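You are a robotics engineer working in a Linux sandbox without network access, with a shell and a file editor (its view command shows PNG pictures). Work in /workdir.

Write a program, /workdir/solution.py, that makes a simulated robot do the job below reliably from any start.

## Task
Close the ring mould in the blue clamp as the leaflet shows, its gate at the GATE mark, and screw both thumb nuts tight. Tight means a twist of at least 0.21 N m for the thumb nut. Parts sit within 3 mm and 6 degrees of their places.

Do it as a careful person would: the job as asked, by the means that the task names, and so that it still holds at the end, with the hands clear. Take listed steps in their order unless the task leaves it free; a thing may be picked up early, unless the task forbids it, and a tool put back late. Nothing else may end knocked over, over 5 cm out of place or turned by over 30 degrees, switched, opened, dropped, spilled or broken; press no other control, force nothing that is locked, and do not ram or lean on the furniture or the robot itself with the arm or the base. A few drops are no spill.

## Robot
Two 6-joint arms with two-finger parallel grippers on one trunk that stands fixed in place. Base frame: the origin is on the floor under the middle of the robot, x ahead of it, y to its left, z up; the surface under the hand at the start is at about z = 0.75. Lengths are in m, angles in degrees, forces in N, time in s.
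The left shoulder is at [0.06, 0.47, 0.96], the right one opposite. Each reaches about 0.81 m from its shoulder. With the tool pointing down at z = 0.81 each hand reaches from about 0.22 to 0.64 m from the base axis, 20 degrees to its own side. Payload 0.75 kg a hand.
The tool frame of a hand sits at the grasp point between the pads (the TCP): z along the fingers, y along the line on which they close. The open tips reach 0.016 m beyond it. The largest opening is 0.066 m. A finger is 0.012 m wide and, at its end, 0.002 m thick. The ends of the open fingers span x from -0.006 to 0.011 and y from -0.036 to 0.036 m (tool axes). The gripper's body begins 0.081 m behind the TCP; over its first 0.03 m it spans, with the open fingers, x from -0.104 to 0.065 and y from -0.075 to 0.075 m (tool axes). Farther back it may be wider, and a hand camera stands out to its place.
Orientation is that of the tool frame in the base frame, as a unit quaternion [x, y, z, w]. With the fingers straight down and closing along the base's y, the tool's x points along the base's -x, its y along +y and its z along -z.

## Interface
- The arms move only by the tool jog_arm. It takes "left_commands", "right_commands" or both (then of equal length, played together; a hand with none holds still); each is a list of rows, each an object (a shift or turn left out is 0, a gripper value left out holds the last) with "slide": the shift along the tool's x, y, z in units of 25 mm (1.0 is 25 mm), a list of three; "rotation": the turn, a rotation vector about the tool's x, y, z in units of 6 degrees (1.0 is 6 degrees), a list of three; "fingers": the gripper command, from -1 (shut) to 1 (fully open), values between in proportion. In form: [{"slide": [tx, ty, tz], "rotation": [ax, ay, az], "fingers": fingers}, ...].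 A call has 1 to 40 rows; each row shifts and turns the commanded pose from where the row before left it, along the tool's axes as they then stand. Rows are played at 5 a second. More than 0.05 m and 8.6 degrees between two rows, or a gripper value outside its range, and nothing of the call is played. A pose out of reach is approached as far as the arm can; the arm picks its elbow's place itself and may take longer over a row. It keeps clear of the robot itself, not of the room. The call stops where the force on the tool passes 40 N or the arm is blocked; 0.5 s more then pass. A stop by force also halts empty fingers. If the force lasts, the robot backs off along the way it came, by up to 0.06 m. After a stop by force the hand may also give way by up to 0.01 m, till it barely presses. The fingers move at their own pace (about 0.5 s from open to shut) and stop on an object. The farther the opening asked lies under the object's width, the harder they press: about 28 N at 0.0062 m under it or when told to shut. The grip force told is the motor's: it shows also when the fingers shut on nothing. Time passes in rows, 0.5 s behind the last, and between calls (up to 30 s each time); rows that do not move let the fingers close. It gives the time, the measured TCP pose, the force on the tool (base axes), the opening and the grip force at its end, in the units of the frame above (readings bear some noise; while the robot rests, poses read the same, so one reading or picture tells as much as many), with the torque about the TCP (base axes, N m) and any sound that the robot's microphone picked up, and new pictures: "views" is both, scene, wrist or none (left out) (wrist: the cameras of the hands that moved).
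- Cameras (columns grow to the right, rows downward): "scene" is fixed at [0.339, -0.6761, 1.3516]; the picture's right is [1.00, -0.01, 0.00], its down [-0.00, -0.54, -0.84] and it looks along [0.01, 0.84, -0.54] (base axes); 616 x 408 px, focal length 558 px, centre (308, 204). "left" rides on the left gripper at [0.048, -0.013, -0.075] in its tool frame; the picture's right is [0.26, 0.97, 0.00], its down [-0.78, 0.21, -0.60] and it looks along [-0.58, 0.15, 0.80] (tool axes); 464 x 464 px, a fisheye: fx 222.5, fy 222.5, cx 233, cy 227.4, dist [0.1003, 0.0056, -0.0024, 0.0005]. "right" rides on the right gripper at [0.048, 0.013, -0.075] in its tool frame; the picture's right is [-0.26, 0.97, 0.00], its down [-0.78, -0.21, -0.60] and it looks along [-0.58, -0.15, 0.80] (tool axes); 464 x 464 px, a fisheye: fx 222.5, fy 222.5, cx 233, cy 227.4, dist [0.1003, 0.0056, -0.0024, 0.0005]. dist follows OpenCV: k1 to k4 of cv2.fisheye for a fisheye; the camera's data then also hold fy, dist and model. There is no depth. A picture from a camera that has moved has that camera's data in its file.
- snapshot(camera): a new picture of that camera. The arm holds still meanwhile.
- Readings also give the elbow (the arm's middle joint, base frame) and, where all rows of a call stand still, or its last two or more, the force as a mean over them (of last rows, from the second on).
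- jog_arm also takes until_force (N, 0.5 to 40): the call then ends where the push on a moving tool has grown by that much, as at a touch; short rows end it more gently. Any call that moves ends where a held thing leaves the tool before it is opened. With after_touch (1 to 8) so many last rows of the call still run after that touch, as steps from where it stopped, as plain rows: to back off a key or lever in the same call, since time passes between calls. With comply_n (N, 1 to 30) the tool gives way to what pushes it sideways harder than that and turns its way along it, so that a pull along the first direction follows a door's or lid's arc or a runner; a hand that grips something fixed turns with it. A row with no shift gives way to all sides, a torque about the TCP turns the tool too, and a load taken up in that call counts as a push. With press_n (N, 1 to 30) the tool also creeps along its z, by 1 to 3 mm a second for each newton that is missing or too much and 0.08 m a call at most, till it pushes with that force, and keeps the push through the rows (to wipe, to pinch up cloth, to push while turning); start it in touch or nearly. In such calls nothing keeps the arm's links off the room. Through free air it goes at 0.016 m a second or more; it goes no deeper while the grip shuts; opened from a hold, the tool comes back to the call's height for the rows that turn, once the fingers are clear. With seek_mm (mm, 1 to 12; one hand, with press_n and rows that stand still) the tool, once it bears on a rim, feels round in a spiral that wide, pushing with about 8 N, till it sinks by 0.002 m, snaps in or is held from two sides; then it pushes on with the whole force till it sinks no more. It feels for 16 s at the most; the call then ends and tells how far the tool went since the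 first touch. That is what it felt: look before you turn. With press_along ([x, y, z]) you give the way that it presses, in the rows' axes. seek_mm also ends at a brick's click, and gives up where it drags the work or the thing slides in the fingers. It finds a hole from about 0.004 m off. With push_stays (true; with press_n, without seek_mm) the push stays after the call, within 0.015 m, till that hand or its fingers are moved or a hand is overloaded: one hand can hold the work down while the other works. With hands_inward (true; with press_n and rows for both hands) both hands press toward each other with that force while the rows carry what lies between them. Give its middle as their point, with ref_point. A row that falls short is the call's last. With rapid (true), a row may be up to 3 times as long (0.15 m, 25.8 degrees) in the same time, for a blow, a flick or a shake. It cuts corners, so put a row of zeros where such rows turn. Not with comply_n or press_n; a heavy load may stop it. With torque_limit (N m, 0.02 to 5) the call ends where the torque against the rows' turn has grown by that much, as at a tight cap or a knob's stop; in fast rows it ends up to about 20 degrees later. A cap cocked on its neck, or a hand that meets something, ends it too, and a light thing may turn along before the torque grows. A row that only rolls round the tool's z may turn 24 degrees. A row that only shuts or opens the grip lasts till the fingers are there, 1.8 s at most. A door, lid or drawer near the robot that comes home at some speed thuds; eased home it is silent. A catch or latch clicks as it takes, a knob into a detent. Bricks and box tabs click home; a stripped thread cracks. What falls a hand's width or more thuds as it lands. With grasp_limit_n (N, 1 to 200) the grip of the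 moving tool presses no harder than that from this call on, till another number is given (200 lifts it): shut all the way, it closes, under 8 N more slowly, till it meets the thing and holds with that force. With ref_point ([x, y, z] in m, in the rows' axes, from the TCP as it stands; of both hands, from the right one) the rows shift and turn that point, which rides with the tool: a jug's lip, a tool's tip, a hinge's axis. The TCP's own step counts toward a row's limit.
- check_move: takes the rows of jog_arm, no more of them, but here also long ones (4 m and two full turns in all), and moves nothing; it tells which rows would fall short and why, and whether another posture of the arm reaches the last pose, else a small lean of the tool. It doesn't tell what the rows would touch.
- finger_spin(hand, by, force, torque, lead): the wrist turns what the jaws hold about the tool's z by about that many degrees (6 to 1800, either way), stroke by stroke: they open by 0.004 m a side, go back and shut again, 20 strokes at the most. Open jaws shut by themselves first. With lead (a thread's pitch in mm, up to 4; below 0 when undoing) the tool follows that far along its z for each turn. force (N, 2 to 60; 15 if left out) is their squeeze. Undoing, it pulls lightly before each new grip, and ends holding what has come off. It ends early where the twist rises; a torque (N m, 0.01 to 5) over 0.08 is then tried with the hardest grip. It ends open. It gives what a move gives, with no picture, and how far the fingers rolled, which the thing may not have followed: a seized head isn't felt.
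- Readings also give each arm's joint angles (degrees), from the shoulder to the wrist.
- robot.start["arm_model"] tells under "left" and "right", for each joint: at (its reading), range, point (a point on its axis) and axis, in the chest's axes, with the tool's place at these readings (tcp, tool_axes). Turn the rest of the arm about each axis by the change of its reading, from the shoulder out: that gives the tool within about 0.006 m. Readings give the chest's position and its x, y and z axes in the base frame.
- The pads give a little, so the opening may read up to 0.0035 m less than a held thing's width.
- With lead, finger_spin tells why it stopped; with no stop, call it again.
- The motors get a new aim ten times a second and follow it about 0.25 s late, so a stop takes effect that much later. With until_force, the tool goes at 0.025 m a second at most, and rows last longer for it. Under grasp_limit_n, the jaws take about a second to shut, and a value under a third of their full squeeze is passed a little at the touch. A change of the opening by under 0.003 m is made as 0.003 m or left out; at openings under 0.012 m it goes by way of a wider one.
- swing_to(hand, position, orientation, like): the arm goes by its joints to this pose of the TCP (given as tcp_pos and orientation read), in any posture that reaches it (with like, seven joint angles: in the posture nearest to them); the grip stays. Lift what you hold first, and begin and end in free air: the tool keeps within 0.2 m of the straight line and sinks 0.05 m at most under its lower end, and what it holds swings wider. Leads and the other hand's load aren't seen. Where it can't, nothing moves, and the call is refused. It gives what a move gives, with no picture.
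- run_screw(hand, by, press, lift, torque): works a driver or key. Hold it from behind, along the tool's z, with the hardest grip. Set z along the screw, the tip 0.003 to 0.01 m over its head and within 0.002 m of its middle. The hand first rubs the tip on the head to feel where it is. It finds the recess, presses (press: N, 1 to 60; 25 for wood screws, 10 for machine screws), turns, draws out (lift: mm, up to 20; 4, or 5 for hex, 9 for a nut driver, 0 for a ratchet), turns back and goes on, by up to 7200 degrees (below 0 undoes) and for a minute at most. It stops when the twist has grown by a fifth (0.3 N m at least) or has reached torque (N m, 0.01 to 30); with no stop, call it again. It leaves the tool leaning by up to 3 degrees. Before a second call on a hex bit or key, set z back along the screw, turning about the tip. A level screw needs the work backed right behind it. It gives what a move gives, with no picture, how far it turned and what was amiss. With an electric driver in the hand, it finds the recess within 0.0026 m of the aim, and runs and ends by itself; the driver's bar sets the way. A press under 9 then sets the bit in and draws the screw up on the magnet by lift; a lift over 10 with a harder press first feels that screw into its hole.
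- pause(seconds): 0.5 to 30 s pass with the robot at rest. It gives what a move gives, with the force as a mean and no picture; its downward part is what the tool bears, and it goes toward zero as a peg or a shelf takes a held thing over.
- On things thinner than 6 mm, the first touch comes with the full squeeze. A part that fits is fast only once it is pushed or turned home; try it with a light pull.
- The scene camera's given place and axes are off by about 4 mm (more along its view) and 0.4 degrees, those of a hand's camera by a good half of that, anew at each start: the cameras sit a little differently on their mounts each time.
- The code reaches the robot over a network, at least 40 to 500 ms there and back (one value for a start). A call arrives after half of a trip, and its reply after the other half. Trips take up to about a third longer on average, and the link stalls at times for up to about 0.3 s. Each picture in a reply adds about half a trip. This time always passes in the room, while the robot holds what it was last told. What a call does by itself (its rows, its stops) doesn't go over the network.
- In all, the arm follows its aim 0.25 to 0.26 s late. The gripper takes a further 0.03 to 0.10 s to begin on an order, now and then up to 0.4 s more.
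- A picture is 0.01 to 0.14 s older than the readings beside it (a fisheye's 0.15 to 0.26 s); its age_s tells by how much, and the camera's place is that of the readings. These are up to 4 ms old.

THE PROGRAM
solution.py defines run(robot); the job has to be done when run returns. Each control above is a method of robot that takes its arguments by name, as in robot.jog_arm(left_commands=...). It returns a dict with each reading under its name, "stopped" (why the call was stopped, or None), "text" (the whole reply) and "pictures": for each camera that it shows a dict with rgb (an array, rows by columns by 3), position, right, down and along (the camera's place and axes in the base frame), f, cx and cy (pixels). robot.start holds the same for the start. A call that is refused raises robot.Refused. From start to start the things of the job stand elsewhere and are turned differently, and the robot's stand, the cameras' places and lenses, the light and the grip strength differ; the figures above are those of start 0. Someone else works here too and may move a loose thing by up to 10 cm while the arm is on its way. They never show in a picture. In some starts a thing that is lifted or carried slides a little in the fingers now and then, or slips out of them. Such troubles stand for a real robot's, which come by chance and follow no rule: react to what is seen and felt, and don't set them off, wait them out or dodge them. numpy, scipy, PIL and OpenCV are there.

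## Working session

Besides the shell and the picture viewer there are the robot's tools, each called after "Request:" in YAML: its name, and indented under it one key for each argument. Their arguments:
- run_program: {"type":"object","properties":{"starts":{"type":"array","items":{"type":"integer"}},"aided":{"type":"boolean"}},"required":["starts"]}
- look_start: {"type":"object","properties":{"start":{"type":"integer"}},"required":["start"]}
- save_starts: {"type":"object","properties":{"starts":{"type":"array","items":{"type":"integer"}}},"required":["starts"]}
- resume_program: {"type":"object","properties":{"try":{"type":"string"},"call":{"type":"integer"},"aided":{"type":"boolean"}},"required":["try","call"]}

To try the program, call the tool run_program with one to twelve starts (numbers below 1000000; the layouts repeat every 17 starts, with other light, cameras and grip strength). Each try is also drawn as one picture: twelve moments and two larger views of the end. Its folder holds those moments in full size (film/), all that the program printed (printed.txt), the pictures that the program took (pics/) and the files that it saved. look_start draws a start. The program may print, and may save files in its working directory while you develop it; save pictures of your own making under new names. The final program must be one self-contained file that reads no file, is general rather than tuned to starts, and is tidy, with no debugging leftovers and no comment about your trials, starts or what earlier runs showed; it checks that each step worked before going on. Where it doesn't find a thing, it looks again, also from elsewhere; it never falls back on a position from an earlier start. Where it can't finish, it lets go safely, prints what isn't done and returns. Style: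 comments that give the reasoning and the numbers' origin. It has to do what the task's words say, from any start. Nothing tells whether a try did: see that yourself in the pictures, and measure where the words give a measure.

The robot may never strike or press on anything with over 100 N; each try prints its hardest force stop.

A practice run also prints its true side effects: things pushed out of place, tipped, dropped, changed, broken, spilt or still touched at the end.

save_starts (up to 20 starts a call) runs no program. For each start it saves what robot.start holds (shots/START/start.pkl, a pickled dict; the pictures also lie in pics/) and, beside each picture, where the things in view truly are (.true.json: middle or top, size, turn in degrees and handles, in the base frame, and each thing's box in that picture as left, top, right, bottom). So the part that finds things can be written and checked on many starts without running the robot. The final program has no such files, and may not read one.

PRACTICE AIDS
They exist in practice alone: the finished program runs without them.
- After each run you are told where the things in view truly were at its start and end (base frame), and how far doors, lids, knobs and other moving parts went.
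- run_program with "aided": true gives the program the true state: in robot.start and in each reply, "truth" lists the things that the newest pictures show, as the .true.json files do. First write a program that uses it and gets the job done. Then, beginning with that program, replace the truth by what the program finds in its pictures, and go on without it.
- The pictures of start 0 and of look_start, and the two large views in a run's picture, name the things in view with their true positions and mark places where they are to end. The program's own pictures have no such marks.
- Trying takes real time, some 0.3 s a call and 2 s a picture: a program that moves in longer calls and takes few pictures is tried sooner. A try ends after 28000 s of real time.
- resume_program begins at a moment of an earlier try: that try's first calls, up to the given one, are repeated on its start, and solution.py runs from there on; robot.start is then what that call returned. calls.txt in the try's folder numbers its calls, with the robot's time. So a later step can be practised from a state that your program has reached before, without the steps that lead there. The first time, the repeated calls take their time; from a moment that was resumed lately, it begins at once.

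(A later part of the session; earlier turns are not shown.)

```bash
cd /workdir; cat dev/src/60_job.py
```

```text
# ---------------------------------------------------------------- the job

RESTING = (3, 3, 0.6, 0.3, 0.3, 4)  # doubt in the pose of a thing that lies flat (mm, degrees)
SEATED = (0.6, 0.6, 0.5, 0.3, 0.3, 1)  # the same, for a part that sits in the clamp
PLACED = (2, 2, 1, 2, 2, 3)  # the same, to check a part that has just been put in
HELD = (2, 0.4, 2, 1, 3, 1)  # in the tool: the pads fix it sideways; along them it can slide and pivot
# Slides in the fingers (mm along the tool's x and z) to start fits from; a fit catches within about 2 mm.
SLIDES = [list(itertools.product(*steps)) for steps in (((0, -2.5, 2.5), (0, 2.5)), (range(-9, 10, 2), range(-6, 10, 3)))]
EASY = 4  # the cost of a move that leans the hand by about 35 degrees
# Offsets (mm, along and across the pads) to try when a part doesn't enter; its chamfer catches within 1.2 mm.
TRIALS = (0, 0), (0, 0), (1.5, 0), (-1.5, 0), (0, 1.3), (0, -1.3), (3, 0), (-3, 0)
FREE = (10, 10, 10, 5, 5, 5)  # the same, seen by a hand that isn't calibrated
# Roll, outward lean and sideways lean (degrees) and opening (mm) for the pictures that calibrate a hand.
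STATIONS = (0, -18, 0, 66), (80, 10, 15, 40), (0, 35, 0, 14), (-80, 20, -15, 66), (-140, 0, 10, 26)
FARTHEST = 0.68  # x beyond which neither arm reaches; the leaflet stands there
CLOSE, AFAR = 0.21, 0.34  # from the camera to what it looks at
TOUR = (0.4, 0.2), (0.52, -0.07), (0.53, 0.25), (0.35, -0.08)  # these pictures cover the table as far as the arms reach


class Job:
    def __init__(self, robot):
        self.robot = robot
        self.left, self.right = Arm(robot, "left"), Arm(robot, "right")
        self.parts = make_parts()
        self.everything = [p for entry in vars(self.parts).values() for p in (entry if isinstance(entry, list) else [entry])]

    def around(self, *but):
        """The things whose places are known."""
        return [part for part in self.everything if part.pose is not None and part not in but]

    # ---- moving about

    def park(self, arm):
        """Back to the arm's own side, clear of the other arm and of the table."""
        self.travel(arm, frame([0.3, 0.75 * arm.shoulder[1], TABLE + 0.2]) @ DOWN)

    def travel(self, arm, tool):
        """Up, across over whatever stands near the way, and down to the pose."""
        other = self.right if arm is self.left else self.left
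        if apart(other.tool, tool) < 0.3 and abs(other.tool[1, 3]) < 0.3:
            self.park(other)
        way = [arm.forward(q) for q in np.linspace(arm.joints, arm.joints_for(tool), 12) + arm.offset]
        span = max(0.07, arm.held.radius + 0.03 if arm.held else 0)
        top = TABLE
        for part in self.around(arm.held):
            points = carry(part.pose, np.vstack(part.clouds))
            near = cKDTree([carry(pose, TIPS)[:2] for pose in way]).query(points[:, :2])[0] < span
            top = points[near, 2].max(initial=top)
        lowest = carry(arm.grip, np.vstack(arm.held.clouds)) if arm.held else TIPS[None]
        up, down = (max(0, top + 22 * MM - carry(pose, lowest)[:, 2].min()) for pose in (arm.tool, tool))
        if up:
            arm.line(self.within_reach(arm, raised(arm.tool, up)))
        arm.swing(self.within_reach(arm, raised(tool, down)))
        if down:
            arm.line(tool)

    @staticmethod
    def within_reach(arm, tool):
        """The pose, drawn toward the shoulder if the arm would be overstretched there."""
        inward = (arm.shoulder - tool[:3, 3]) * [1, 1, 0]
        for share in np.arange(0, 0.2, 0.005):
            if arm.joints_for(frame(share * inward) @ tool)[2] > LOWEST[2]:
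                break
        return frame(share * inward) @ tool

    # ---- calibrating

    def calibrate(self, arm, anchor):
        """Find the camera's true mount from the fingers, then the joints' offsets from views of `anchor`."""
        shots = []
        for *angles, opening in STATIONS:
            self.travel(arm, viewpoint(arm, carry(anchor.pose, anchor.height * Z), 0.22, *angles))
            arm.fingers(opening * MM)
            shots.append((arm.look(), arm.joints))
        sights = [(View(view.picture, np.eye(4), arm.mount, view.opening), finger_edges(view.opening)) for view, _ in shots]
        fingers = fit(sights, np.eye(4), arm.mount, (3, 3, 6, 0.3, 0.3, 0.3), (), (20, 12, 8, 5, 3, 2, 2))
        if fingers.match < 0.5:
            raise Trouble(f"the {arm.side} camera doesn't show its fingers where they should be")
        arm.mount = inv(fingers.pose) @ arm.mount
        sightings = {}
        for second, (number, (view, joints)) in itertools.product((False, True), enumerate(shots)):
            # The second round starts from the first one's result, and so can't slip onto a wrong edge.
            view.tool = arm.forward(joints + arm.offset)
            view.set_mount(arm.mount)
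            pose = anchor.pose if second else search(view, anchor, TABLE, anchor.pose[:2, 3], 0.06, yaw_of(anchor.pose))[0][1]
            found = best_fit(view, anchor, [pose], FREE, ())
            if found.match > 0.6 and found.share > 0.5:
                spread = inv(found.information + np.eye(6)) + np.diag(np.repeat([0.15 * MM, 0.05 * DEG], 3) ** 2)
                sightings[number] = joints, inv(view.tool) @ found.pose, inv(np.linalg.cholesky(spread))
                misfit = self.solve_offsets(arm, anchor, sightings.values())
        if len(sightings) < 4 or misfit > 3:
            raise Trouble(f"the {arm.side} hand's views of the {anchor.name} don't agree")
        arm.calibrated = True
        arm.read(arm.reply)

    @staticmethod
    def solve_offsets(arm, anchor, sightings):
        """The offsets that make all sightings show one flat pose; gives their misfit in standard deviations."""
        def misfits(values):
            pose = frame([*values[6:8], TABLE], Z * values[8])
            gaps = [(weight, inv(pose) @ arm.forward(joints + values[:6]) @ seen) for joints, seen, weight in sightings]
            # The arm's joints are off by about a degree, the wrist's by several.
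            prior = values[:6] / (np.array([0.3, 1, 1, 4, 4, 4]) * DEG)
            return np.concatenate([weight @ np.r_[gap[:3, 3], rotvec(gap)] for weight, gap in gaps] + [prior])

        solution = least_squares(misfits, np.r_[arm.offset, anchor.pose[:2, 3], yaw_of(anchor.pose)], loss="soft_l1")
        arm.offset, anchor.pose = solution.x[:6], frame([*solution.x[6:8], TABLE], Z * solution.x[8])
        return np.sqrt(np.mean(solution.fun ** 2))

    def tie_arms(self, part):
        """Turn both arms' frames about their waists until they agree on where the part is."""
        arms, seen = (self.left, self.right), []
        for arm in arms:
            self.travel(arm, viewpoint(arm, part.pose[:3, 3], CLOSE))
            if not self.confirm(arm.look(), part, 0.05):
                raise Trouble(f"the {arm.side} hand doesn't see the {part.name}")
            seen.append(part.pose)

        def turns(angles):
            return [frame(arm.shoulder) @ turn(Z, angle) @ frame(-arm.shoulder) for arm, angle in zip(arms, angles)]

        angles = least_squares(lambda angles: np.subtract(*(turns(angles) @ np.array(seen)))[:2, 3], [0, 0]).x
        if abs(angles).max() > 5 * DEG:
            raise Trouble(f"the two hands don't agree on the {part.name}")
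        for arm, angle in zip(arms, angles):
            arm.offset[0] += angle
            arm.read(arm.reply)
        self.parts.clamp.pose = turns(angles)[0] @ self.parts.clamp.pose
        part.pose = turns(angles)[0] @ seen[0]

    # ---- looking at things

    def survey(self, again):
        parts = self.parts
        self.park(self.right)
        for arm, anchor in (self.left, parts.clamp), (self.right, parts.board):
            self.find([anchor], only=self.left)
            self.calibrate(arm, anchor)
        self.tie_arms(parts.board)
        self.find([parts.core, *parts.nuts, *parts.spacers, *parts.pins, parts.plate], parts.board.pose)
        self.find([parts.pink, parts.yellow])

    def find(self, missing, near=None, only=None):
        """Look for things: about the pose `near`, then all over the table, then again from other sides.

        What is made out from afar or in part is only believed after a close look.
        """
        before = {part: part.pose for part in missing}
        for part in missing:
            part.pose = None
        places = ([] if near is None else [(near[:2, 3], CLOSE)]) + [(xy, AFAR) for xy in TOUR]
        looks = [(*place, roll, True) for roll in (0, 60, -60) for place in places]
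        while missing and looks:
            centre, distance, roll, planned = looks.pop(0)
            target = np.r_[centre, TABLE + 0.02]
            arm = only or self.nearer(target)
            self.travel(arm, viewpoint(arm, target, distance, roll))
            view = arm.look()
            for part in missing:
                seen = self.spot(view, part, centre, 0.7 * distance, RESTING if arm.calibrated else FREE)
                if seen and seen.sure:
                    part.pose = seen.pose if before[part] is None else before[part]
                    self.shift(part, min(likenesses(part, seen.pose), key=lambda pose: norm(pose - part.pose)))
                    part.floor, part.base = seen.floor, seen.base
                elif seen and planned:
                    looks.insert(0, (seen.pose[:2, 3], CLOSE, roll, False))
            missing = [part for part in missing if part.pose is None]
        if missing:
            raise Trouble("not found: " + ", ".join(part.name for part in missing))

    def look_again(self, part):
        """Go and see where a resting thing is now."""
        arm = self.left if part is self.parts.clamp else self.nearer(part.pose[:3, 3])
        self.travel(arm, viewpoint(arm, part.pose[:3, 3], CLOSE))
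        if not self.confirm(arm.look(), part, 0.04):
            self.find([part], part.pose)

    def nearer(self, point):
        return min(self.left, self.right, key=lambda arm: norm(arm.shoulder - point))

    def spot(self, view, part, centre, radius, doubt):
        """The best sighting of a part within `radius` of `centre` in a picture, or None."""
        return max(self.sightings(view, part, centre, radius, doubt), key=lambda seen: seen.likeness * seen.score, default=None)

    def sightings(self, view, part, centre, radius, doubt):
        for floor in {round(floor, 3) for base in [None] + self.around() for floor in self.floors(part, base)}:
            for likeness, guess in search(view, part, floor, centre, radius, count=6 if part.round else 3):
                base = self.under(part, guess)
                if (likeness < 0.45 or guess[0, 3] > FARTHEST or self.explained(view, carry(guess, part.height * Z))
                        or all(abs(floor - allowed) > 2 * MM for allowed in self.floors(part, base))):
                    continue
                seen = best_fit(view, part, [guess], doubt, self.around())
                seen.floor, seen.base, seen.likeness = floor, base, likeness
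                seen.pose, marked = read_mark(view, part, seen.pose)
                # Look-alikes of the small parts (lettering, holes, drawings) have a likeness of up to 0.65.
                seen.sure = (marked and likeness > (0.66 if part.round else 0.55) and seen.share > 0.7
                             and norm((view.eye - seen.pose)[:3, 3]) < 1.3 * CLOSE)
                if seen.match > 0.6 and seen.score > 0.45:
                    yield seen

    def explained(self, view, point):
        """Whether a known round thing (a stud, a peg, a twin) is in the line of sight to this point."""
        return any(solid.hides(carry(inv(other.pose), view.eye[:3, 3]), carry(inv(other.pose), point[None]), -3 * MM)[0]
                   for other in self.around() for solid in other.solids if isinstance(solid, Rod))

    def under(self, part, pose):
        """The highest known thing at this place, None for the table."""
        there = [other for other in self.around(part) if other.solids[0].outside(carry(inv(other.pose), pose[:3, 3])) < 0]
        return max(there, key=lambda other: other.floor + other.height, default=None)

    def floors(self, part, base):
        """The heights at which a part that is looked for can stand on `base`."""
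        if base is None:
            return [TABLE, TABLE + REST_HEIGHT] if part is self.parts.plate else [TABLE]
        if base is self.parts.board and part in self.parts.pins:
            return [TABLE + 6 * MM]  # in its holes
        return [base.floor + base.height] if not base.round and part.radius < base.radius else []

    def confirm(self, view, part, radius=0.018, doubt=RESTING):
        """Look for a resting part where it is believed to be, and correct its pose."""
        flat = level(part.pose)
        flat[2, 3] = part.floor
        guesses = [flat]
        if radius:
            guesses.append(search(view, part, part.floor, flat[:2, 3], radius, yaw_of(flat), 1)[0][1])
        best = best_fit(view, part, guesses, doubt, self.around())
        if best.match > 0.6 and best.score > 0.4 and best.share > 0.25:
            self.shift(part, best.pose)
            return True
        return False

    def see_clamp(self, view):
        if not self.confirm(view, self.parts.clamp):
            raise Trouble("the clamp isn't where it was seen")

    def shift(self, part, pose):
        """Give a part a new pose, and take along what rests on it."""
        for other in self.around():
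            if other.base is part:
                self.shift(other, pose @ inv(part.pose) @ other.pose)
        part.pose = pose

    def feel_grip(self, arm, view):
        """Measure how the held part sits in the fingers."""
        part = arm.held
        # The halves are of rubber and get narrower in the grip.
        squash = np.diag([min(1, (arm.opening + PAD_GIVE) / part.width) if part.turns == 1 else 1, 1, 1, 1])
        for slides in SLIDES:
            guesses = [arm.tool @ frame([x * MM, 0, z * MM]) @ arm.grip @ squash for x, z in slides]
            found = best_fit(view, part, guesses, HELD, self.around(), arm.tool @ frame(TIPS))
            if found.match > 0.65 and found.score > 0.4:
                break
        else:
            raise Trouble(f"the {part.name} doesn't sit in the fingers as it was taken")
        pose = found.pose @ inv(squash)
        # A pin is too thin for its distance to be judged within 3 mm, so only a plain slide is believed.
        if part not in self.parts.pins or norm((pose - part.pose)[:3, 3]) > 3.5 * MM:
            arm.grip, part.pose = inv(arm.tool) @ pose, pose

    def clutter(self, centre, part):
        """A search tree of the spots on the table about `centre` that aren't seen to be bare, leaving out `part`."""
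        self.travel(self.left, viewpoint(self.left, np.r_[centre, TABLE], AFAR))
        view = self.left.look()
        steps = np.arange(-0.25, 0.25, 4 * MM)
        grid = np.dstack(np.meshgrid(centre[0] + steps, centre[1] + steps, TABLE)).reshape(-1, 3)
        pixels = view.project(grid)
        light, *tints = sample(cv2.GaussianBlur(view.tones, (0, 0), 1), pixels).T
        bare = (sample(view.free, pixels, cv2.INTER_NEAREST) > 0) & (light > 0.5) & (np.hypot(*tints) < 0.1 * light)
        for other in self.around():
            eye, points = (carry(inv(other.pose), p) for p in (view.eye[:3, 3], grid))
            if part in (other, other.base):
                bare |= np.any([solid.hides(eye, points, -7 * MM) for solid in other.solids], axis=0)
        for other in self.around(part):
            if other.floor < TABLE + 0.013:
                bare &= other.solids[0].outside(carry(inv(other.pose), grid)) > 0
        return cKDTree(grid[~bare])

    def free_places(self, part):
        """Poses on the bare table between the arms that have room for the part, the handiest first."""
        taken = self.clutter((0.33, 0.04), part)
        places = [frame([x, y, TABLE], Z * yaw) for x in np.arange(0.26, 0.46, 0.015) for y in np.arange(-0.1, 0.2, 0.015)
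                  for yaw in ([0] if part.round else np.arange(0, 360 / part.turns, 15) * DEG)]
        places = [pose for pose in places if taken.query(carry(pose, part.footprint))[0].min() > 16 * MM]
        return sorted(places, key=lambda pose: max(norm(arm.shoulder - pose[:3, 3]) for arm in (self.left, self.right)))

    # ---- taking and putting

    def take(self, plan, part):
        arm = plan.arm
        part.pose = plan.source
        hold = inv(part.pose) @ plan.tool
        self.travel(arm, raised(plan.tool, 0.05))
        arm.fingers(part.width + ROOM_TO_GRASP)
        for height, radius in (part.height + 6 * MM, 0.018), (3 * MM, 0.006):
            if not self.confirm(arm.look(), part, radius):
                raise Trouble(f"the {part.name} isn't where it was seen")
            tool = level(part.pose) @ hold
            arm.settle(raised(tool, height), 1.5 * MM, 2.5 * MM)
        arm.settle(tool, 0.9 * MM, 0.9 * MM)
        arm.close_on(part.name, part.width)
        arm.held, arm.grip, part.base = part, squeezed(inv(arm.tool) @ part.pose, part), None
        arm.line(raised(arm.tool, 0.025), step=4 * MM)

    @staticmethod
    def sink(arm, tool):
        """Go straight down, to 3 mm under the pose or until the way is blocked; gives the height left.

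        The push stays at 2 N: all fits are loose, and at twice that a part can slide up the pads.
        """
        stalls = 0
        while stalls < 2:
            left = arm.tool[2, 3] - tool[2, 3]
            if left < -2 * MM:
                break
            arm.steer(raised(tool, max(left - 3 * MM, -3 * MM)), -2 * stalls * Z)
            stalls = stalls + 1 if arm.tool[2, 3] - tool[2, 3] > left - 0.8 * MM else 0
        return arm.tool[2, 3] - tool[2, 3]

    @staticmethod
    def shake(arm, reach):
        """Rock a part that hangs on the step at the foot of a stud's thread, under a light push."""
        low, centre = raised(arm.tool, -3 * MM), frame(arm.held.pose[:3, 3])
        ways = ring(8)[[0, 4, 2, 6, 1, 5, 3, 7]] * reach  # to and fro through the middle, where it drops
        poses = [frame(way) @ centre @ turn(Z, twist * DEG) @ inv(centre) @ low for way in ways for twist in (-1, 1)]
        arm.follow([arm.joints_for(pose) for pose in poses + [low]], 0 * Z)

    def put(self, arm, base, seat, entry):
        """Lower the held part to the pose `seat` on `base`; it may first touch at `entry` above that."""
        part = arm.held
        cost, _, pose = best_way_to_put(arm, part, inv(arm.grip), [base.pose @ seat], self.around(part))
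        if cost == np.inf:
            raise Trouble(f"the {part.name} can't be put in as it is held")
        seat = inv(base.pose) @ pose
        self.travel(arm, raised(pose @ inv(arm.grip), entry + 0.022))
        self.aim_at(arm, base, seat, entry + 0.01, 1.5 * MM)
        for ahead, aside in TRIALS:
            trial = frame((inv(base.pose) @ level(arm.tool))[:3, :2] @ [ahead * MM, aside * MM]) @ seat
            self.aim_at(arm, base, trial, entry + 3 * MM, 0.9 * MM)
            left = self.sink(arm, base.pose @ trial @ inv(arm.grip))
            for reach in (3, 4, 5, 6):
                if 3.5 * MM < left < entry - 5 * MM:
                    self.shake(arm, reach * MM)
                    left = self.sink(arm, base.pose @ trial @ inv(arm.grip))
            if left < 3.5 * MM and (part not in self.parts.nuts or self.bites(arm)):
                return
            arm.line(raised(arm.tool, entry + 6 * MM - (part.pose - base.pose @ seat)[2, 3]))
        raise Trouble(f"the {part.name} doesn't go in")

    def aim_at(self, arm, base, seat, height, across):
        """Measure the held part and its seat in one picture, and bring it over that."""
        view = arm.look()
        self.feel_grip(arm, view)
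        self.see_clamp(view)
        if base is not self.parts.clamp:
            self.confirm(view, base, 0, SEATED)
        arm.settle(raised(base.pose @ seat @ inv(arm.grip), height), across)

    def let_go(self, arm):
        part = arm.held
        arm.relax()
        arm.held = None
        arm.fingers(part.width + ROOM_TO_RELEASE)
        arm.line(raised(arm.tool, part.height + 0.015), step=4 * MM)

    def set_down(self, arm, places):
        """Stand the held part on the table, at the easiest of these places."""
        part = arm.held
        cost, tool, pose = best_way_to_put(arm, part, inv(arm.grip), places, self.around(part))
        if cost == np.inf:
            raise Trouble(f"there is no room to set the {part.name} down")
        self.travel(arm, raised(tool, 0.025))
        self.feel_grip(arm, arm.look())
        tool = pose @ inv(arm.grip)
        arm.settle(raised(tool, 6 * MM), 2 * MM, 2 * MM)
        self.sink(arm, tool)
        self.let_go(arm)
        part.floor, part.pose[2, 3] = TABLE, TABLE

    def fetch(self, part, goal):
        """Get the part into the left hand, by way of the table if that makes for easier grasps."""
        obstacles, upright = self.around(part), part in self.parts.nuts
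        def last_leg(source):
            return plan_move(self.left, part, source, [goal], obstacles, upright)

        direct = last_leg(part.pose)
        if direct.cost > EASY:
            cost, first = direct.cost - 2, None
            places = self.free_places(part)
            for place in places[:8] + places[8:120:8]:
                second = last_leg(place)
                for arm in (self.right, self.left) if second.cost < cost else ():
                    plan = plan_move(arm, part, part.pose, [place], obstacles)
                    if max(plan.cost, second.cost) < cost:
                        cost, first = max(plan.cost, second.cost), plan
            if first:
                self.take(first, part)
                self.set_down(first.arm, [first.goal])
                direct = last_leg(part.pose)
        if direct.cost == np.inf:
            raise Trouble(f"there is no way to take the {part.name} to its place")
        self.take(direct, part)


def squeezed(grip, part):
    """The pose of a part in the tool once the pads have centred it and set it square."""
    axis = np.cross(grip[:3, 2], np.cross(Y, grip[:3, 2])) if part.round else grip[:3, abs(grip[1, :2]).argmax()]
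    square = frame(rotation=np.cross(axis * np.sign(axis[1]), Y))
    grip = frame(TIPS) @ square @ frame(-TIPS) @ grip
    grip[1, 3] = 0
    return grip
```

```bash
cd /workdir; cat dev/src/70_steps.py; cat dev/hook.py dev/exp.py dev/sum.py dev/cases.py dev/build.sh
```

```text
# ---------------------------------------------------------------- the steps

ATTEMPTS = 5
DRAG = 4, 6, 8, 11, 14  # N: the soft arm is led ahead by these forces in turn, until the clamp has followed
NUT_START, NUT_SEAT, PITCH = 71.5, 64, 1.25  # mm; a nut drops 4.5 mm over the stud's tip before the thread begins
RUN_DOWN = 1950 * DEG  # that leaves a nut 0.7 mm short of its seat
STROKE = 155 * DEG  # the wrist rolls this far to either side
# The twist asked for (0.21 N m), the wrist's friction (up to 0.1) and a reserve; the fingers slip at about 0.55.
TIGHT = 0.36
TWIST_RATE = 0.016 / DEG  # N m per radian, once a nut bears on its spacer


class Moulder(Job):
    def steps(self):
        """The steps in the leaflet's order, as (name, action); places are in mm, the entry height last."""
        p = self.parts

        def installing(part, base, place, entry):
            return f"putting in a {part.name}", lambda again: self.install(part, base, frame(np.array(place) * MM), entry * MM, again)

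        yield "finding the parts", self.survey
        yield "drawing the clamp nearer", self.draw_near
        yield installing(p.pink, p.clamp, (0, 0, 14), 8)
        for pin, hole in zip(p.pins, PIN_HOLES):
            yield installing(pin, p.pink, (*hole, 7), 9)
        yield installing(p.core, p.pink, (*CORE_HOLE, 7), 9)
        yield installing(p.yellow, p.pink, (0, 0, 16), 11)
        yield "drawing the clamp nearer", self.draw_near  # the halves may have been in its way
        yield installing(p.plate, p.clamp, (0, 0, 46), 30)
        for spacer, x in zip(p.spacers, STUDS):
            yield installing(spacer, p.clamp, (x, 0, 54), 22)
        for nut, x in zip(p.nuts, STUDS):
            yield installing(nut, p.clamp, (x, 0, NUT_START), 4.5)
        yield "screwing the nuts down", self.run_down
        yield "tightening the nuts", self.tighten

    def persist(self, action):
        """Carry out a step; after trouble, free the hands and begin it anew."""
        for attempt in range(ATTEMPTS):
            try:
                if attempt:
                    self.free_hands()
                return action(attempt > 0)
            except (Trouble, self.robot.Refused) as trouble:
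                print(f"Trouble: {trouble}")
        raise Trouble(f"it failed {ATTEMPTS} times")

    def free_hands(self):
        """Stand what a hand holds on the table, and draw back a hand that is down among the things."""
        for arm in self.left, self.right:
            arm.relax()
            if not arm.held and arm.opening < 0.05:
                arm.fingers(arm.opening + 0.01)
            rise = TABLE + LIFT - carry(arm.tool, arm.point())[2]
            if rise > 0:
                arm.line(self.within_reach(arm, raised(arm.tool, rise)))
        for arm in self.left, self.right:
            if arm.held:
                self.set_down(arm, self.free_places(arm.held)[:40])

    def draw_near(self, again):
        """Slide the clamp by a stud until an upright hand reaches both, as far as there is room for that."""
        arm, clamp = self.left, self.parts.clamp
        if again:
            self.look_again(clamp)
        for _ in range(4):
            if overreach(arm, clamp.pose) < 0:
                return
            pull = plan_pull(arm, clamp, self.clutter(clamp.pose[:2, 3] + [-0.04, 0.03], clamp), self.around())
            if pull is None:
                return
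            hold = inv(clamp.pose) @ pull.tool
            self.travel(arm, raised(pull.tool, 0.065))
            arm.fingers(STUD_OPENING)
            self.see_clamp(arm.look())
            for height in 0.06, 0.03, 0:
                arm.settle(raised(clamp.pose @ hold, height), 1.5 * MM, 2 * MM)
            arm.close_on("stud", 8 * MM)
            start = arm.tool
            for force in DRAG:
                arm.line(frame(pull.direction * pull.length) @ start, 4 * MM, force * pull.direction)
                if (arm.tool - start)[:3, 3] @ pull.direction > pull.length - 4 * MM:
                    break
            arm.relax()
            arm.fingers(STUD_OPENING)
            for way in [(carry(arm.tool, TIPS) - carry(start, TIPS)) * [1, 1, 0] / 10] * 10:
                self.shift(clamp, pulled(clamp.pose, pull.stud, way))
            arm.line(raised(arm.tool, 0.065))
            self.look_again(clamp)

    def install(self, part, base, seat, entry, again):
        """Bring a part to the pose `seat` on `base`, which it enters from `entry` higher."""
        if again:
            self.look_again(self.parts.clamp)
            if self.seated(part, base, seat) and part not in self.parts.nuts:
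                return
            if part.base is self.parts.board:
                self.look_again(part.base)
            self.find([part], part.pose)
        self.fetch(part, base.pose @ seat)
        self.put(self.left, base, seat, entry)
        self.let_go(self.left)
        if not self.seated(part, base, seat):
            raise Trouble(f"the {part.name} isn't seen in its place")

    def seated(self, part, base, seat):
        """Whether a picture shows the part within 2.5 mm and 4 degrees of its place; up to three are taken."""
        arm = self.left
        for roll in None, 40, -60:
            if roll:
                self.travel(arm, viewpoint(arm, carry(base.pose, seat[:3, 3]), 0.16, roll, 15))
            view = arm.look()
            self.confirm(view, self.parts.clamp)
            pose = level(base.pose @ seat)
            likeness = search(view, part, pose[2, 3], pose[:2, 3], 4 * MM, yaw_of(pose), 1)[0][0]
            seen = best_fit(view, part, [pose], PLACED, self.around(part))
            if (likeness > 0.35 and seen.match > 0.55 and seen.share > 0.3 and norm((seen.pose - pose)[:3, 3]) < 2.5 * MM
                    and norm(rotvec(inv(pose) @ seen.pose)[:2 if part.round else 3]) < 4 * DEG):
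                part.pose, part.floor, part.base = pose, pose[2, 3], base
                return True
        return False

    # ---- the nuts

    def bites(self, arm):
        """Give the held nut a first turn, and tell by a light pull whether the thread has caught."""
        def turn_nut(angle):
            centre = frame(arm.held.pose[:3, 3])
            poses = [centre @ turn(Z, -share * angle) @ inv(centre) @ arm.tool for share in np.linspace(0, 1, 20)[1:]]
            arm.follow([arm.joints_for(pose) for pose in poses], -1 * Z)

        angle = min(STROKE - arm.joints[5], 130 * DEG)
        turn_nut(angle)
        before = arm.tool
        arm.line(raised(before, 8 * MM), 3 * MM, 0 * Z)
        if (arm.tool - before)[2, 3] > 3 * MM:
            turn_nut(-angle)
            return False
        arm.held.turned = angle
        return True

    def grasp_nut(self, nut, roll, point):
        """Close the upright hand on a nut on its stud, with `point` of the tool on its axis and the wrist at `roll`."""
        def pose():
            tool = frame(nut.pose[:3, 3] + 9 * MM * Z) @ DOWN
            return tool @ turn(Z, roll - arm.joints_for(tool @ frame(-point))[5]) @ frame(-point)

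        arm = self.left
        nut.pose[2, 3] = TABLE + max(NUT_SEAT, NUT_START - PITCH * nut.turned / (2 * np.pi)) * MM
        arm.fingers(nut.width + 8 * MM)
        if apart(arm.tool, pose()) < 0.01 and arm.tool[2, 3] < pose()[2, 3] + 0.01:
            arm.roll(roll - arm.aim[5])
            self.confirm(arm.look(), self.parts.clamp, 0)  # the strokes make it creep
        else:
            self.travel(arm, raised(pose(), 0.025))
            self.see_clamp(arm.look())
            arm.settle(raised(pose(), 0.012), 1.5 * MM, 2 * MM)
        arm.settle(pose(), 1 * MM, 1 * MM)
        arm.close_on(nut.name, nut.width)

    def run_down(self, again):
        """Run both nuts nearly home; one that went all the way alone would tip the plate."""
        arm = self.left
        if again:
            self.look_again(self.parts.clamp)
        for nut in self.parts.nuts:
            while nut.turned < RUN_DOWN - 20 * DEG:
                self.grasp_nut(nut, -STROKE, TIPS * Z)  # on the wrist's own axis, nothing else has to move
                nut.turned += arm.roll(min(2 * STROKE, RUN_DOWN - nut.turned))
                if arm.twist() > 0.25:
                    break

    def tighten(self, again):
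        """Turn the nuts by turns, until each has been found tight after the other one."""
        if again:
            self.look_again(self.parts.clamp)
        tight = self.most_twist = 0  # the plate shares the load out, so the twist at one nut tells of both
        for nut in self.parts.nuts * 12:
            tight = tight + 1 if self.wrench(nut) else 0
            if tight == 3:
                self.left.fingers(nut.width + 8 * MM)
                return
        raise Trouble("the nuts don't get tight")

    def wrench(self, nut):
        """Turn a nut by up to 100 degrees, in steps that shrink as the twist grows; tell whether it is tight."""
        arm, felt = self.left, [0]
        self.grasp_nut(nut, -50 * DEG, TIPS)  # in the middle of the pads, or a high twist squeezes it out
        while arm.joints[5] < 50 * DEG and min(felt[-2:]) < TIGHT:
            nut.turned += arm.roll(np.clip(0.6 * (TIGHT - self.most_twist) / TWIST_RATE, 2.5 * DEG, 12 * DEG), 4 * DEG)
            felt.append(arm.twist())
            self.most_twist = max(self.most_twist, felt[-1])
            arm.check_grip(nut.name, nut.width)
        arm.relax()
        return min(felt[-2:]) >= TIGHT


def run(robot):
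    job = Moulder(robot)
    steps = list(job.steps())
    for number, (name, action) in enumerate(steps):
        try:
            job.persist(action)
        except Trouble as trouble:
            print(f"Gave up {name}: {trouble}. Not done:", "; ".join(name for name, _ in steps[number:]))
            break
    else:
        print("The mould is closed and both nuts are tight.")
    job.persist(lambda again: (job.free_hands(), job.park(job.left), job.park(job.right)))


# ================= DEV HOOK
import pickle, time, traceback, sys
np.set_printoptions(precision=2, suppress=True, linewidth=200)
LOGF = open("dev.log", "w")
def say(*a):
    print(f"[{REC.n}]", *a, file=LOGF, flush=True)
class REC:
    n = 0; log = []
class Recorder:
    def __init__(s, robot):
        s.robot = robot; s.start = robot.start; s.Refused = robot.Refused
    def __getattr__(s, name):
        def call(**k):
            r = getattr(s.robot, name)(**k); REC.n += 1
            slim = dict(r)
            if r.get("pictures"):
                slim["pictures"] = {c: dict(p, rgb=cv2.imencode(".png", p["rgb"])[1]) for c, p in r["pictures"].items()}
            REC.log.append((name, k, slim))
            if r["stopped"] or "out of reach" in r["text"]: say("STOP", name, r["stopped"], "reach" in r["text"])
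            return r
        return call
def true_pose(t):
    return frame(t["centre"][:2] + [t["foot_top_z"][0]], Z * t["yaw"] * DEG)
NAMES = {"clamp": "mould clamp", "pink half": "pink mould half", "yellow half": "yellow mould half"}
def truths(reply, part):
    return [t for t in reply.get("truth") or [] if t["name"] == NAMES.get(part.name, part.name)]
def p6(T):
    return np.r_[T[:3, 3] / MM, rotvec(T) / DEG]
def trace(cls, name, show):
    f = getattr(cls, name)
    def g(*a, **k):
        r = f(*a, **k); say(name, *show(r, *a, **k)); return r
    setattr(cls, name, g)
_best = best_fit
FITS = []
def best_fit(view, part, guesses, *a):
    r = _best(view, part, guesses, *a)
    say("  fit", part.name, f"share {r.share:.2f} match {r.match:.2f} score {r.score:.2f}", p6(inv(guesses[0]) @ r.pose))
    FITS.append((REC.n, part.name, view.eye, r.pose, r.match))
    return r
def _err(arm, tool):
    return np.r_[(tool - arm.tool)[:3, 3] / MM, rotvec(tool @ inv(arm.tool)) / DEG]
trace(Arm, "line", lambda r, arm, tool, step=0, force=None: (arm.side[0], "err", _err(arm, tool), "F", force, "bias", arm.bias / DEG))
trace(Arm, "settle", lambda r, arm, tool, *a, **k: (r, (carry(tool, arm.point()) - carry(arm.tool, arm.point())) / MM))
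trace(Arm, "fingers", lambda r, arm, o: (f"{o/MM:.1f} -> {arm.opening/MM:.1f}",))
trace(Job, "sink", lambda r, *a: (f"left {r/MM:.2f}",)); Job.sink = staticmethod(Job.sink)
trace(Job, "calibrate", lambda r, job, arm, anchor: (arm.side, arm.offset / DEG, p6(anchor.pose), arm.mount[:3, 3] / MM))
_so = Job.solve_offsets
def _so2(arm, anchor, s):
    r = _so(arm, anchor, s); say("solve", len(s), f"{r:.2f}", arm.offset / DEG); return r
Job.solve_offsets = staticmethod(_so2)
LOOKS = []
_look = Arm.look
def _look2(arm):
    v = _look(arm); LOOKS.append((REC.n, arm.side, v.tool, arm.mount, v.opening, arm.calibrated, arm.held and arm.held.name, arm.grip)); return v
Arm.look = _look2
def dev_run(robot, body):
    rec = Recorder(robot); t0 = time.process_time()
    try:
        body(rec)
    except Exception:
        say(traceback.format_exc()); _print(traceback.format_exc()[-60:])
    finally:
        pickle.dump((robot.start, REC.log, FITS), open("rec.pkl", "wb")); pickle.dump((getattr(REC, "base", 0), LOOKS), open("looks.pkl", "wb")); pickle.dump(CASES, open("cases.pkl", "wb")); say("cpu", time.process_time() - t0)
trace(Job, "spot", lambda r, job, view, part, *a: (part.name, *((r.sure, f"like {r.likeness:.2f} share {r.share:.2f} match {r.match:.2f} score {r.score:.2f}", p6(r.pose)) if r else ("-",))))
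def report(job, reply, only=None):
    for part in job.around():
        ts = truths(reply, part)
        if ts and only in (None, part):
            t = min(ts, key=lambda t: norm(np.array(t["centre"][:2]) - part.pose[:2, 3]))
            d = p6(inv(true_pose(t)) @ part.pose); d[:3] = (part.pose - true_pose(t))[:3, 3] / MM
            if part.round: d[5] = 0
            elif part.turns == 2: d[5] = (d[5] + 90) % 180 - 90
            say("vs truth", part.name, d, t["centre"], t["tilt"])
ARMKEYS = "offset calibrated bias grip aim mount shoulder links".split()
def checkpoint(job, tag):
    idx = lambda p: None if p is None else job.everything.index(p)
    st = dict(n=REC.n, start=job.robot.start, arms=[dict({k: getattr(a, k) for k in ARMKEYS}, held=idx(a.held)) for a in (job.left, job.right)],
              parts=[(p.pose, p.floor, idx(p.base)) for p in job.everything], turned=[p.turned for p in job.parts.nuts])
    pickle.dump(st, open(f"ck_{tag}.pkl", "wb")); say("checkpoint", tag)
def restore(robot, path):
    st = pickle.load(open(path, "rb")); now = robot.start; robot.start = st["start"]; job = Moulder(robot); REC.n = REC.base = st["n"]
    at = lambda i: None if i is None else job.everything[i]
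    for p, (pose, floor, base) in zip(job.everything, st["parts"]): p.pose, p.floor, p.base = pose, floor, at(base)
    for p, t in zip(job.parts.nuts, st.get('turned', ())): p.turned = t
    for a, d in zip((job.left, job.right), st["arms"]):
        a.__dict__.update(d); a.held = at(d["held"]); a.read(now)
    return job
_take = Job.take
def _take2(job, plan, part):
    say("take", part.name, plan.arm.side, f"cost {plan.cost:.1f} lean {np.degrees(np.arccos(-plan.tool[2,2])):.0f}", plan.arm.joints_for(plan.tool) / DEG); return _take(job, plan, part)
Job.take = _take2

trace(Moulder, "bites", lambda r, *a: (r,))
trace(Moulder, "seated", lambda r, job, part, *a: (part.name, r))
trace(Moulder, "wrench", lambda r, job, nut: (r, f"turned {nut.turned / DEG:.0f}", " ".join(f"{100 * t:.0f}" for t in TW), TW.clear() or "", [t["yaw"] for t in truths(job.left.reply, nut)]))
TW = []
_tw = Arm.twist
def _tw2(arm):
    TW.append(_tw(arm)); return TW[-1]
Arm.twist = _tw2
_pp = plan_pull
def plan_pull(arm, clamp, *a):
    r = _pp(arm, clamp, *a); say("pull", f"over {overreach(arm, clamp.pose) / MM:.0f}", r and (r.stud / MM, r.direction, round(r.length / MM)), p6(clamp.pose)); return r
_search = search
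def search(view, part, *a, **k):
    r = _search(view, part, *a, **k)
    if len(r) == 1: say("  fit search", part.name, f"{r[0][0]:.2f}")
    return r
_print = print
def print(*a, **k):
    if "file" in k: _print(*a, **k)
    if "file" not in k: say("PRINT", *a)
CASES = []
def _case(name):
    f = getattr(Moulder, name)
    def g(job, *a, **k):
        idx = lambda p: None if p is None else job.everything.index(p)
        c = dict(kind=name, n=REC.n, state=[(None if p.pose is None else p.pose.copy(), p.floor, idx(p.base)) for p in job.everything],
                 args=[("part", idx(x)) if isinstance(x, Part) else x for x in a if not isinstance(x, (View, Arm))])
        CASES.append(c); r = f(job, *a, **k); c["result"] = r if name == "confirm" else r and (r.sure, r.pose) if name == "spot" else None
        return r
    setattr(Moulder, name, g)
for _n in "confirm", "spot", "feel_grip": _case(_n)
_run = run
def body(robot):
    job = restore(robot, f"/workdir/runs/{RESUME[0]}/ck_{RESUME[1]}.pkl") if RESUME else Moulder(robot)
    steps = list(job.steps())
    for number, (name, action) in enumerate(steps):
        if RESUME and number <= RESUME[1] or number > LAST: continue
        say("=====", number, name, f"t={job.left.reply['t']:.0f}")
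        job.persist(action); checkpoint(job, number)
    job.free_hands(); job.park(job.left); job.park(job.right); print("done")
def run(robot):
    dev_run(robot, body)
RESUME = None
LAST = 99
"""one-screen summary of runs: sum.py PREFIX [-v]"""
import sys,glob,re
for d in sorted(glob.glob(f'/workdir/runs/{sys.argv[1]}*')):
    print('##',d.split('/')[-1]);out=''
    for l in open(d+'/dev.log'):
        m=re.match(r'\[(\d+)\] (.*)',l.rstrip())
        if not m: continue
        n,t=m.groups()
        if t.startswith('====='): out+=f' {t.split()[1]}@{n}:'
        elif t.startswith('take'): w=re.search(r'(left|right) cost (\S+) lean (\d+)',t);out+=f' {w[1][0].upper()}{w[2]}/{w[3]}'
        elif t.startswith('sink'): out+=' s'+f'{float(t.split()[-1]):.1f}'
        elif t.startswith('seated'): out+=' ok' if 'True' in t else ' N'
        elif t.startswith('bites'): out+=' bit' if 'True' in t else ' NOBITE'
        elif t.startswith('settle False'): out+=' ~'
        elif t.startswith("STOP"): out+="R" if t.endswith("None True") else "" if "left the tool" in t else f" !{n} {t[13:70]}!"
        elif t.startswith(("PRINT Trouble","Trace")): out+=f" !{n} {t[15:55]}!"
        elif t.startswith('cpu'): out+=' cpu'+t[3:7]
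    print(out.strip())
"""recorded vision cases, with the job's state at that moment"""
import sys;sys.path.insert(0,'/workdir/dev')
from rp import *
os.makedirs('/tmp/rp',exist_ok=True);os.chdir('/tmp/rp');g=source();globals().update({k:v for k,v in g.items() if not k.startswith('__')})
NAMES={"clamp":"mould clamp","pink half":"pink mould half","yellow half":"yellow mould half"}
def true_pose(t): return frame(t["centre"][:2]+[t["foot_top_z"][0]],Z*t["yaw"]*DEG)
def cases(prefix,kind,name=None,only=None):
    for d in sorted(glob.glob(f'/workdir/runs/{prefix}*')):
        if not os.path.exists(d+'/cases.pkl'):continue
        start,log,_=pickle.load(open(d+'/rec.pkl','rb'));base,L=pickle.load(open(d+'/looks.pkl','rb'));L={l[0]:l for l in L};run=d.split('start')[-1]
        job=Moulder(SimpleNamespace(start=start));E=job.everything
        for c in pickle.load(open(d+'/cases.pkl','rb')):
            if c['kind']!=kind or c['n'] not in L or only and (int(run),c['n']) not in only:continue
            args=[E[a[1]] if isinstance(a,tuple) and a[0]=='part' else a for a in c['args']]
            n,side,tool,mount,op,cal,held,grip=L[c['n']]
            for p,(pose,floor,b) in zip(E,c['state']):p.pose,p.floor,p.base=pose,floor,None if b is None else E[b]
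            held=held and min((p for p in E if p.name==held and p.pose is not None),key=lambda p:norm((p.pose-tool)[:3,3]))
            part=args[0] if args else held
            if name and name not in part.name:continue
            r=fat(log[n-1-base][2]);arm=getattr(job,side);arm.tool,arm.mount,arm.opening,arm.held,arm.grip=tool,mount,op,held,grip
            yield SimpleNamespace(run=run,n=n,job=job,arm=arm,part=part,args=args[1:],result=c.get('result'),view=View(r['pictures'][side],tool,mount,op,held),
                truth=[t for t in r.get('truth') or [] if t['name']==NAMES.get(part.name,part.name)],all=r.get('truth'))
def tile(c,pose,text='',z=3,half=150):
    im=draw(g,c.view,c.part,pose,c.job.around(),z,half);cv2.putText(im,f'{c.run}:{c.n} {text}',(3,14),0,.5,(0,255,255),1);return im
#!/bin/bash
# build.sh [extra files]: solution.py = src/* + extras
cd /workdir; cat dev/src/*.py > solution.py; for f in "$@"; do cat dev/$f >> solution.py; done; python3 -m py_compile solution.py && rm -rf __pycache__
```

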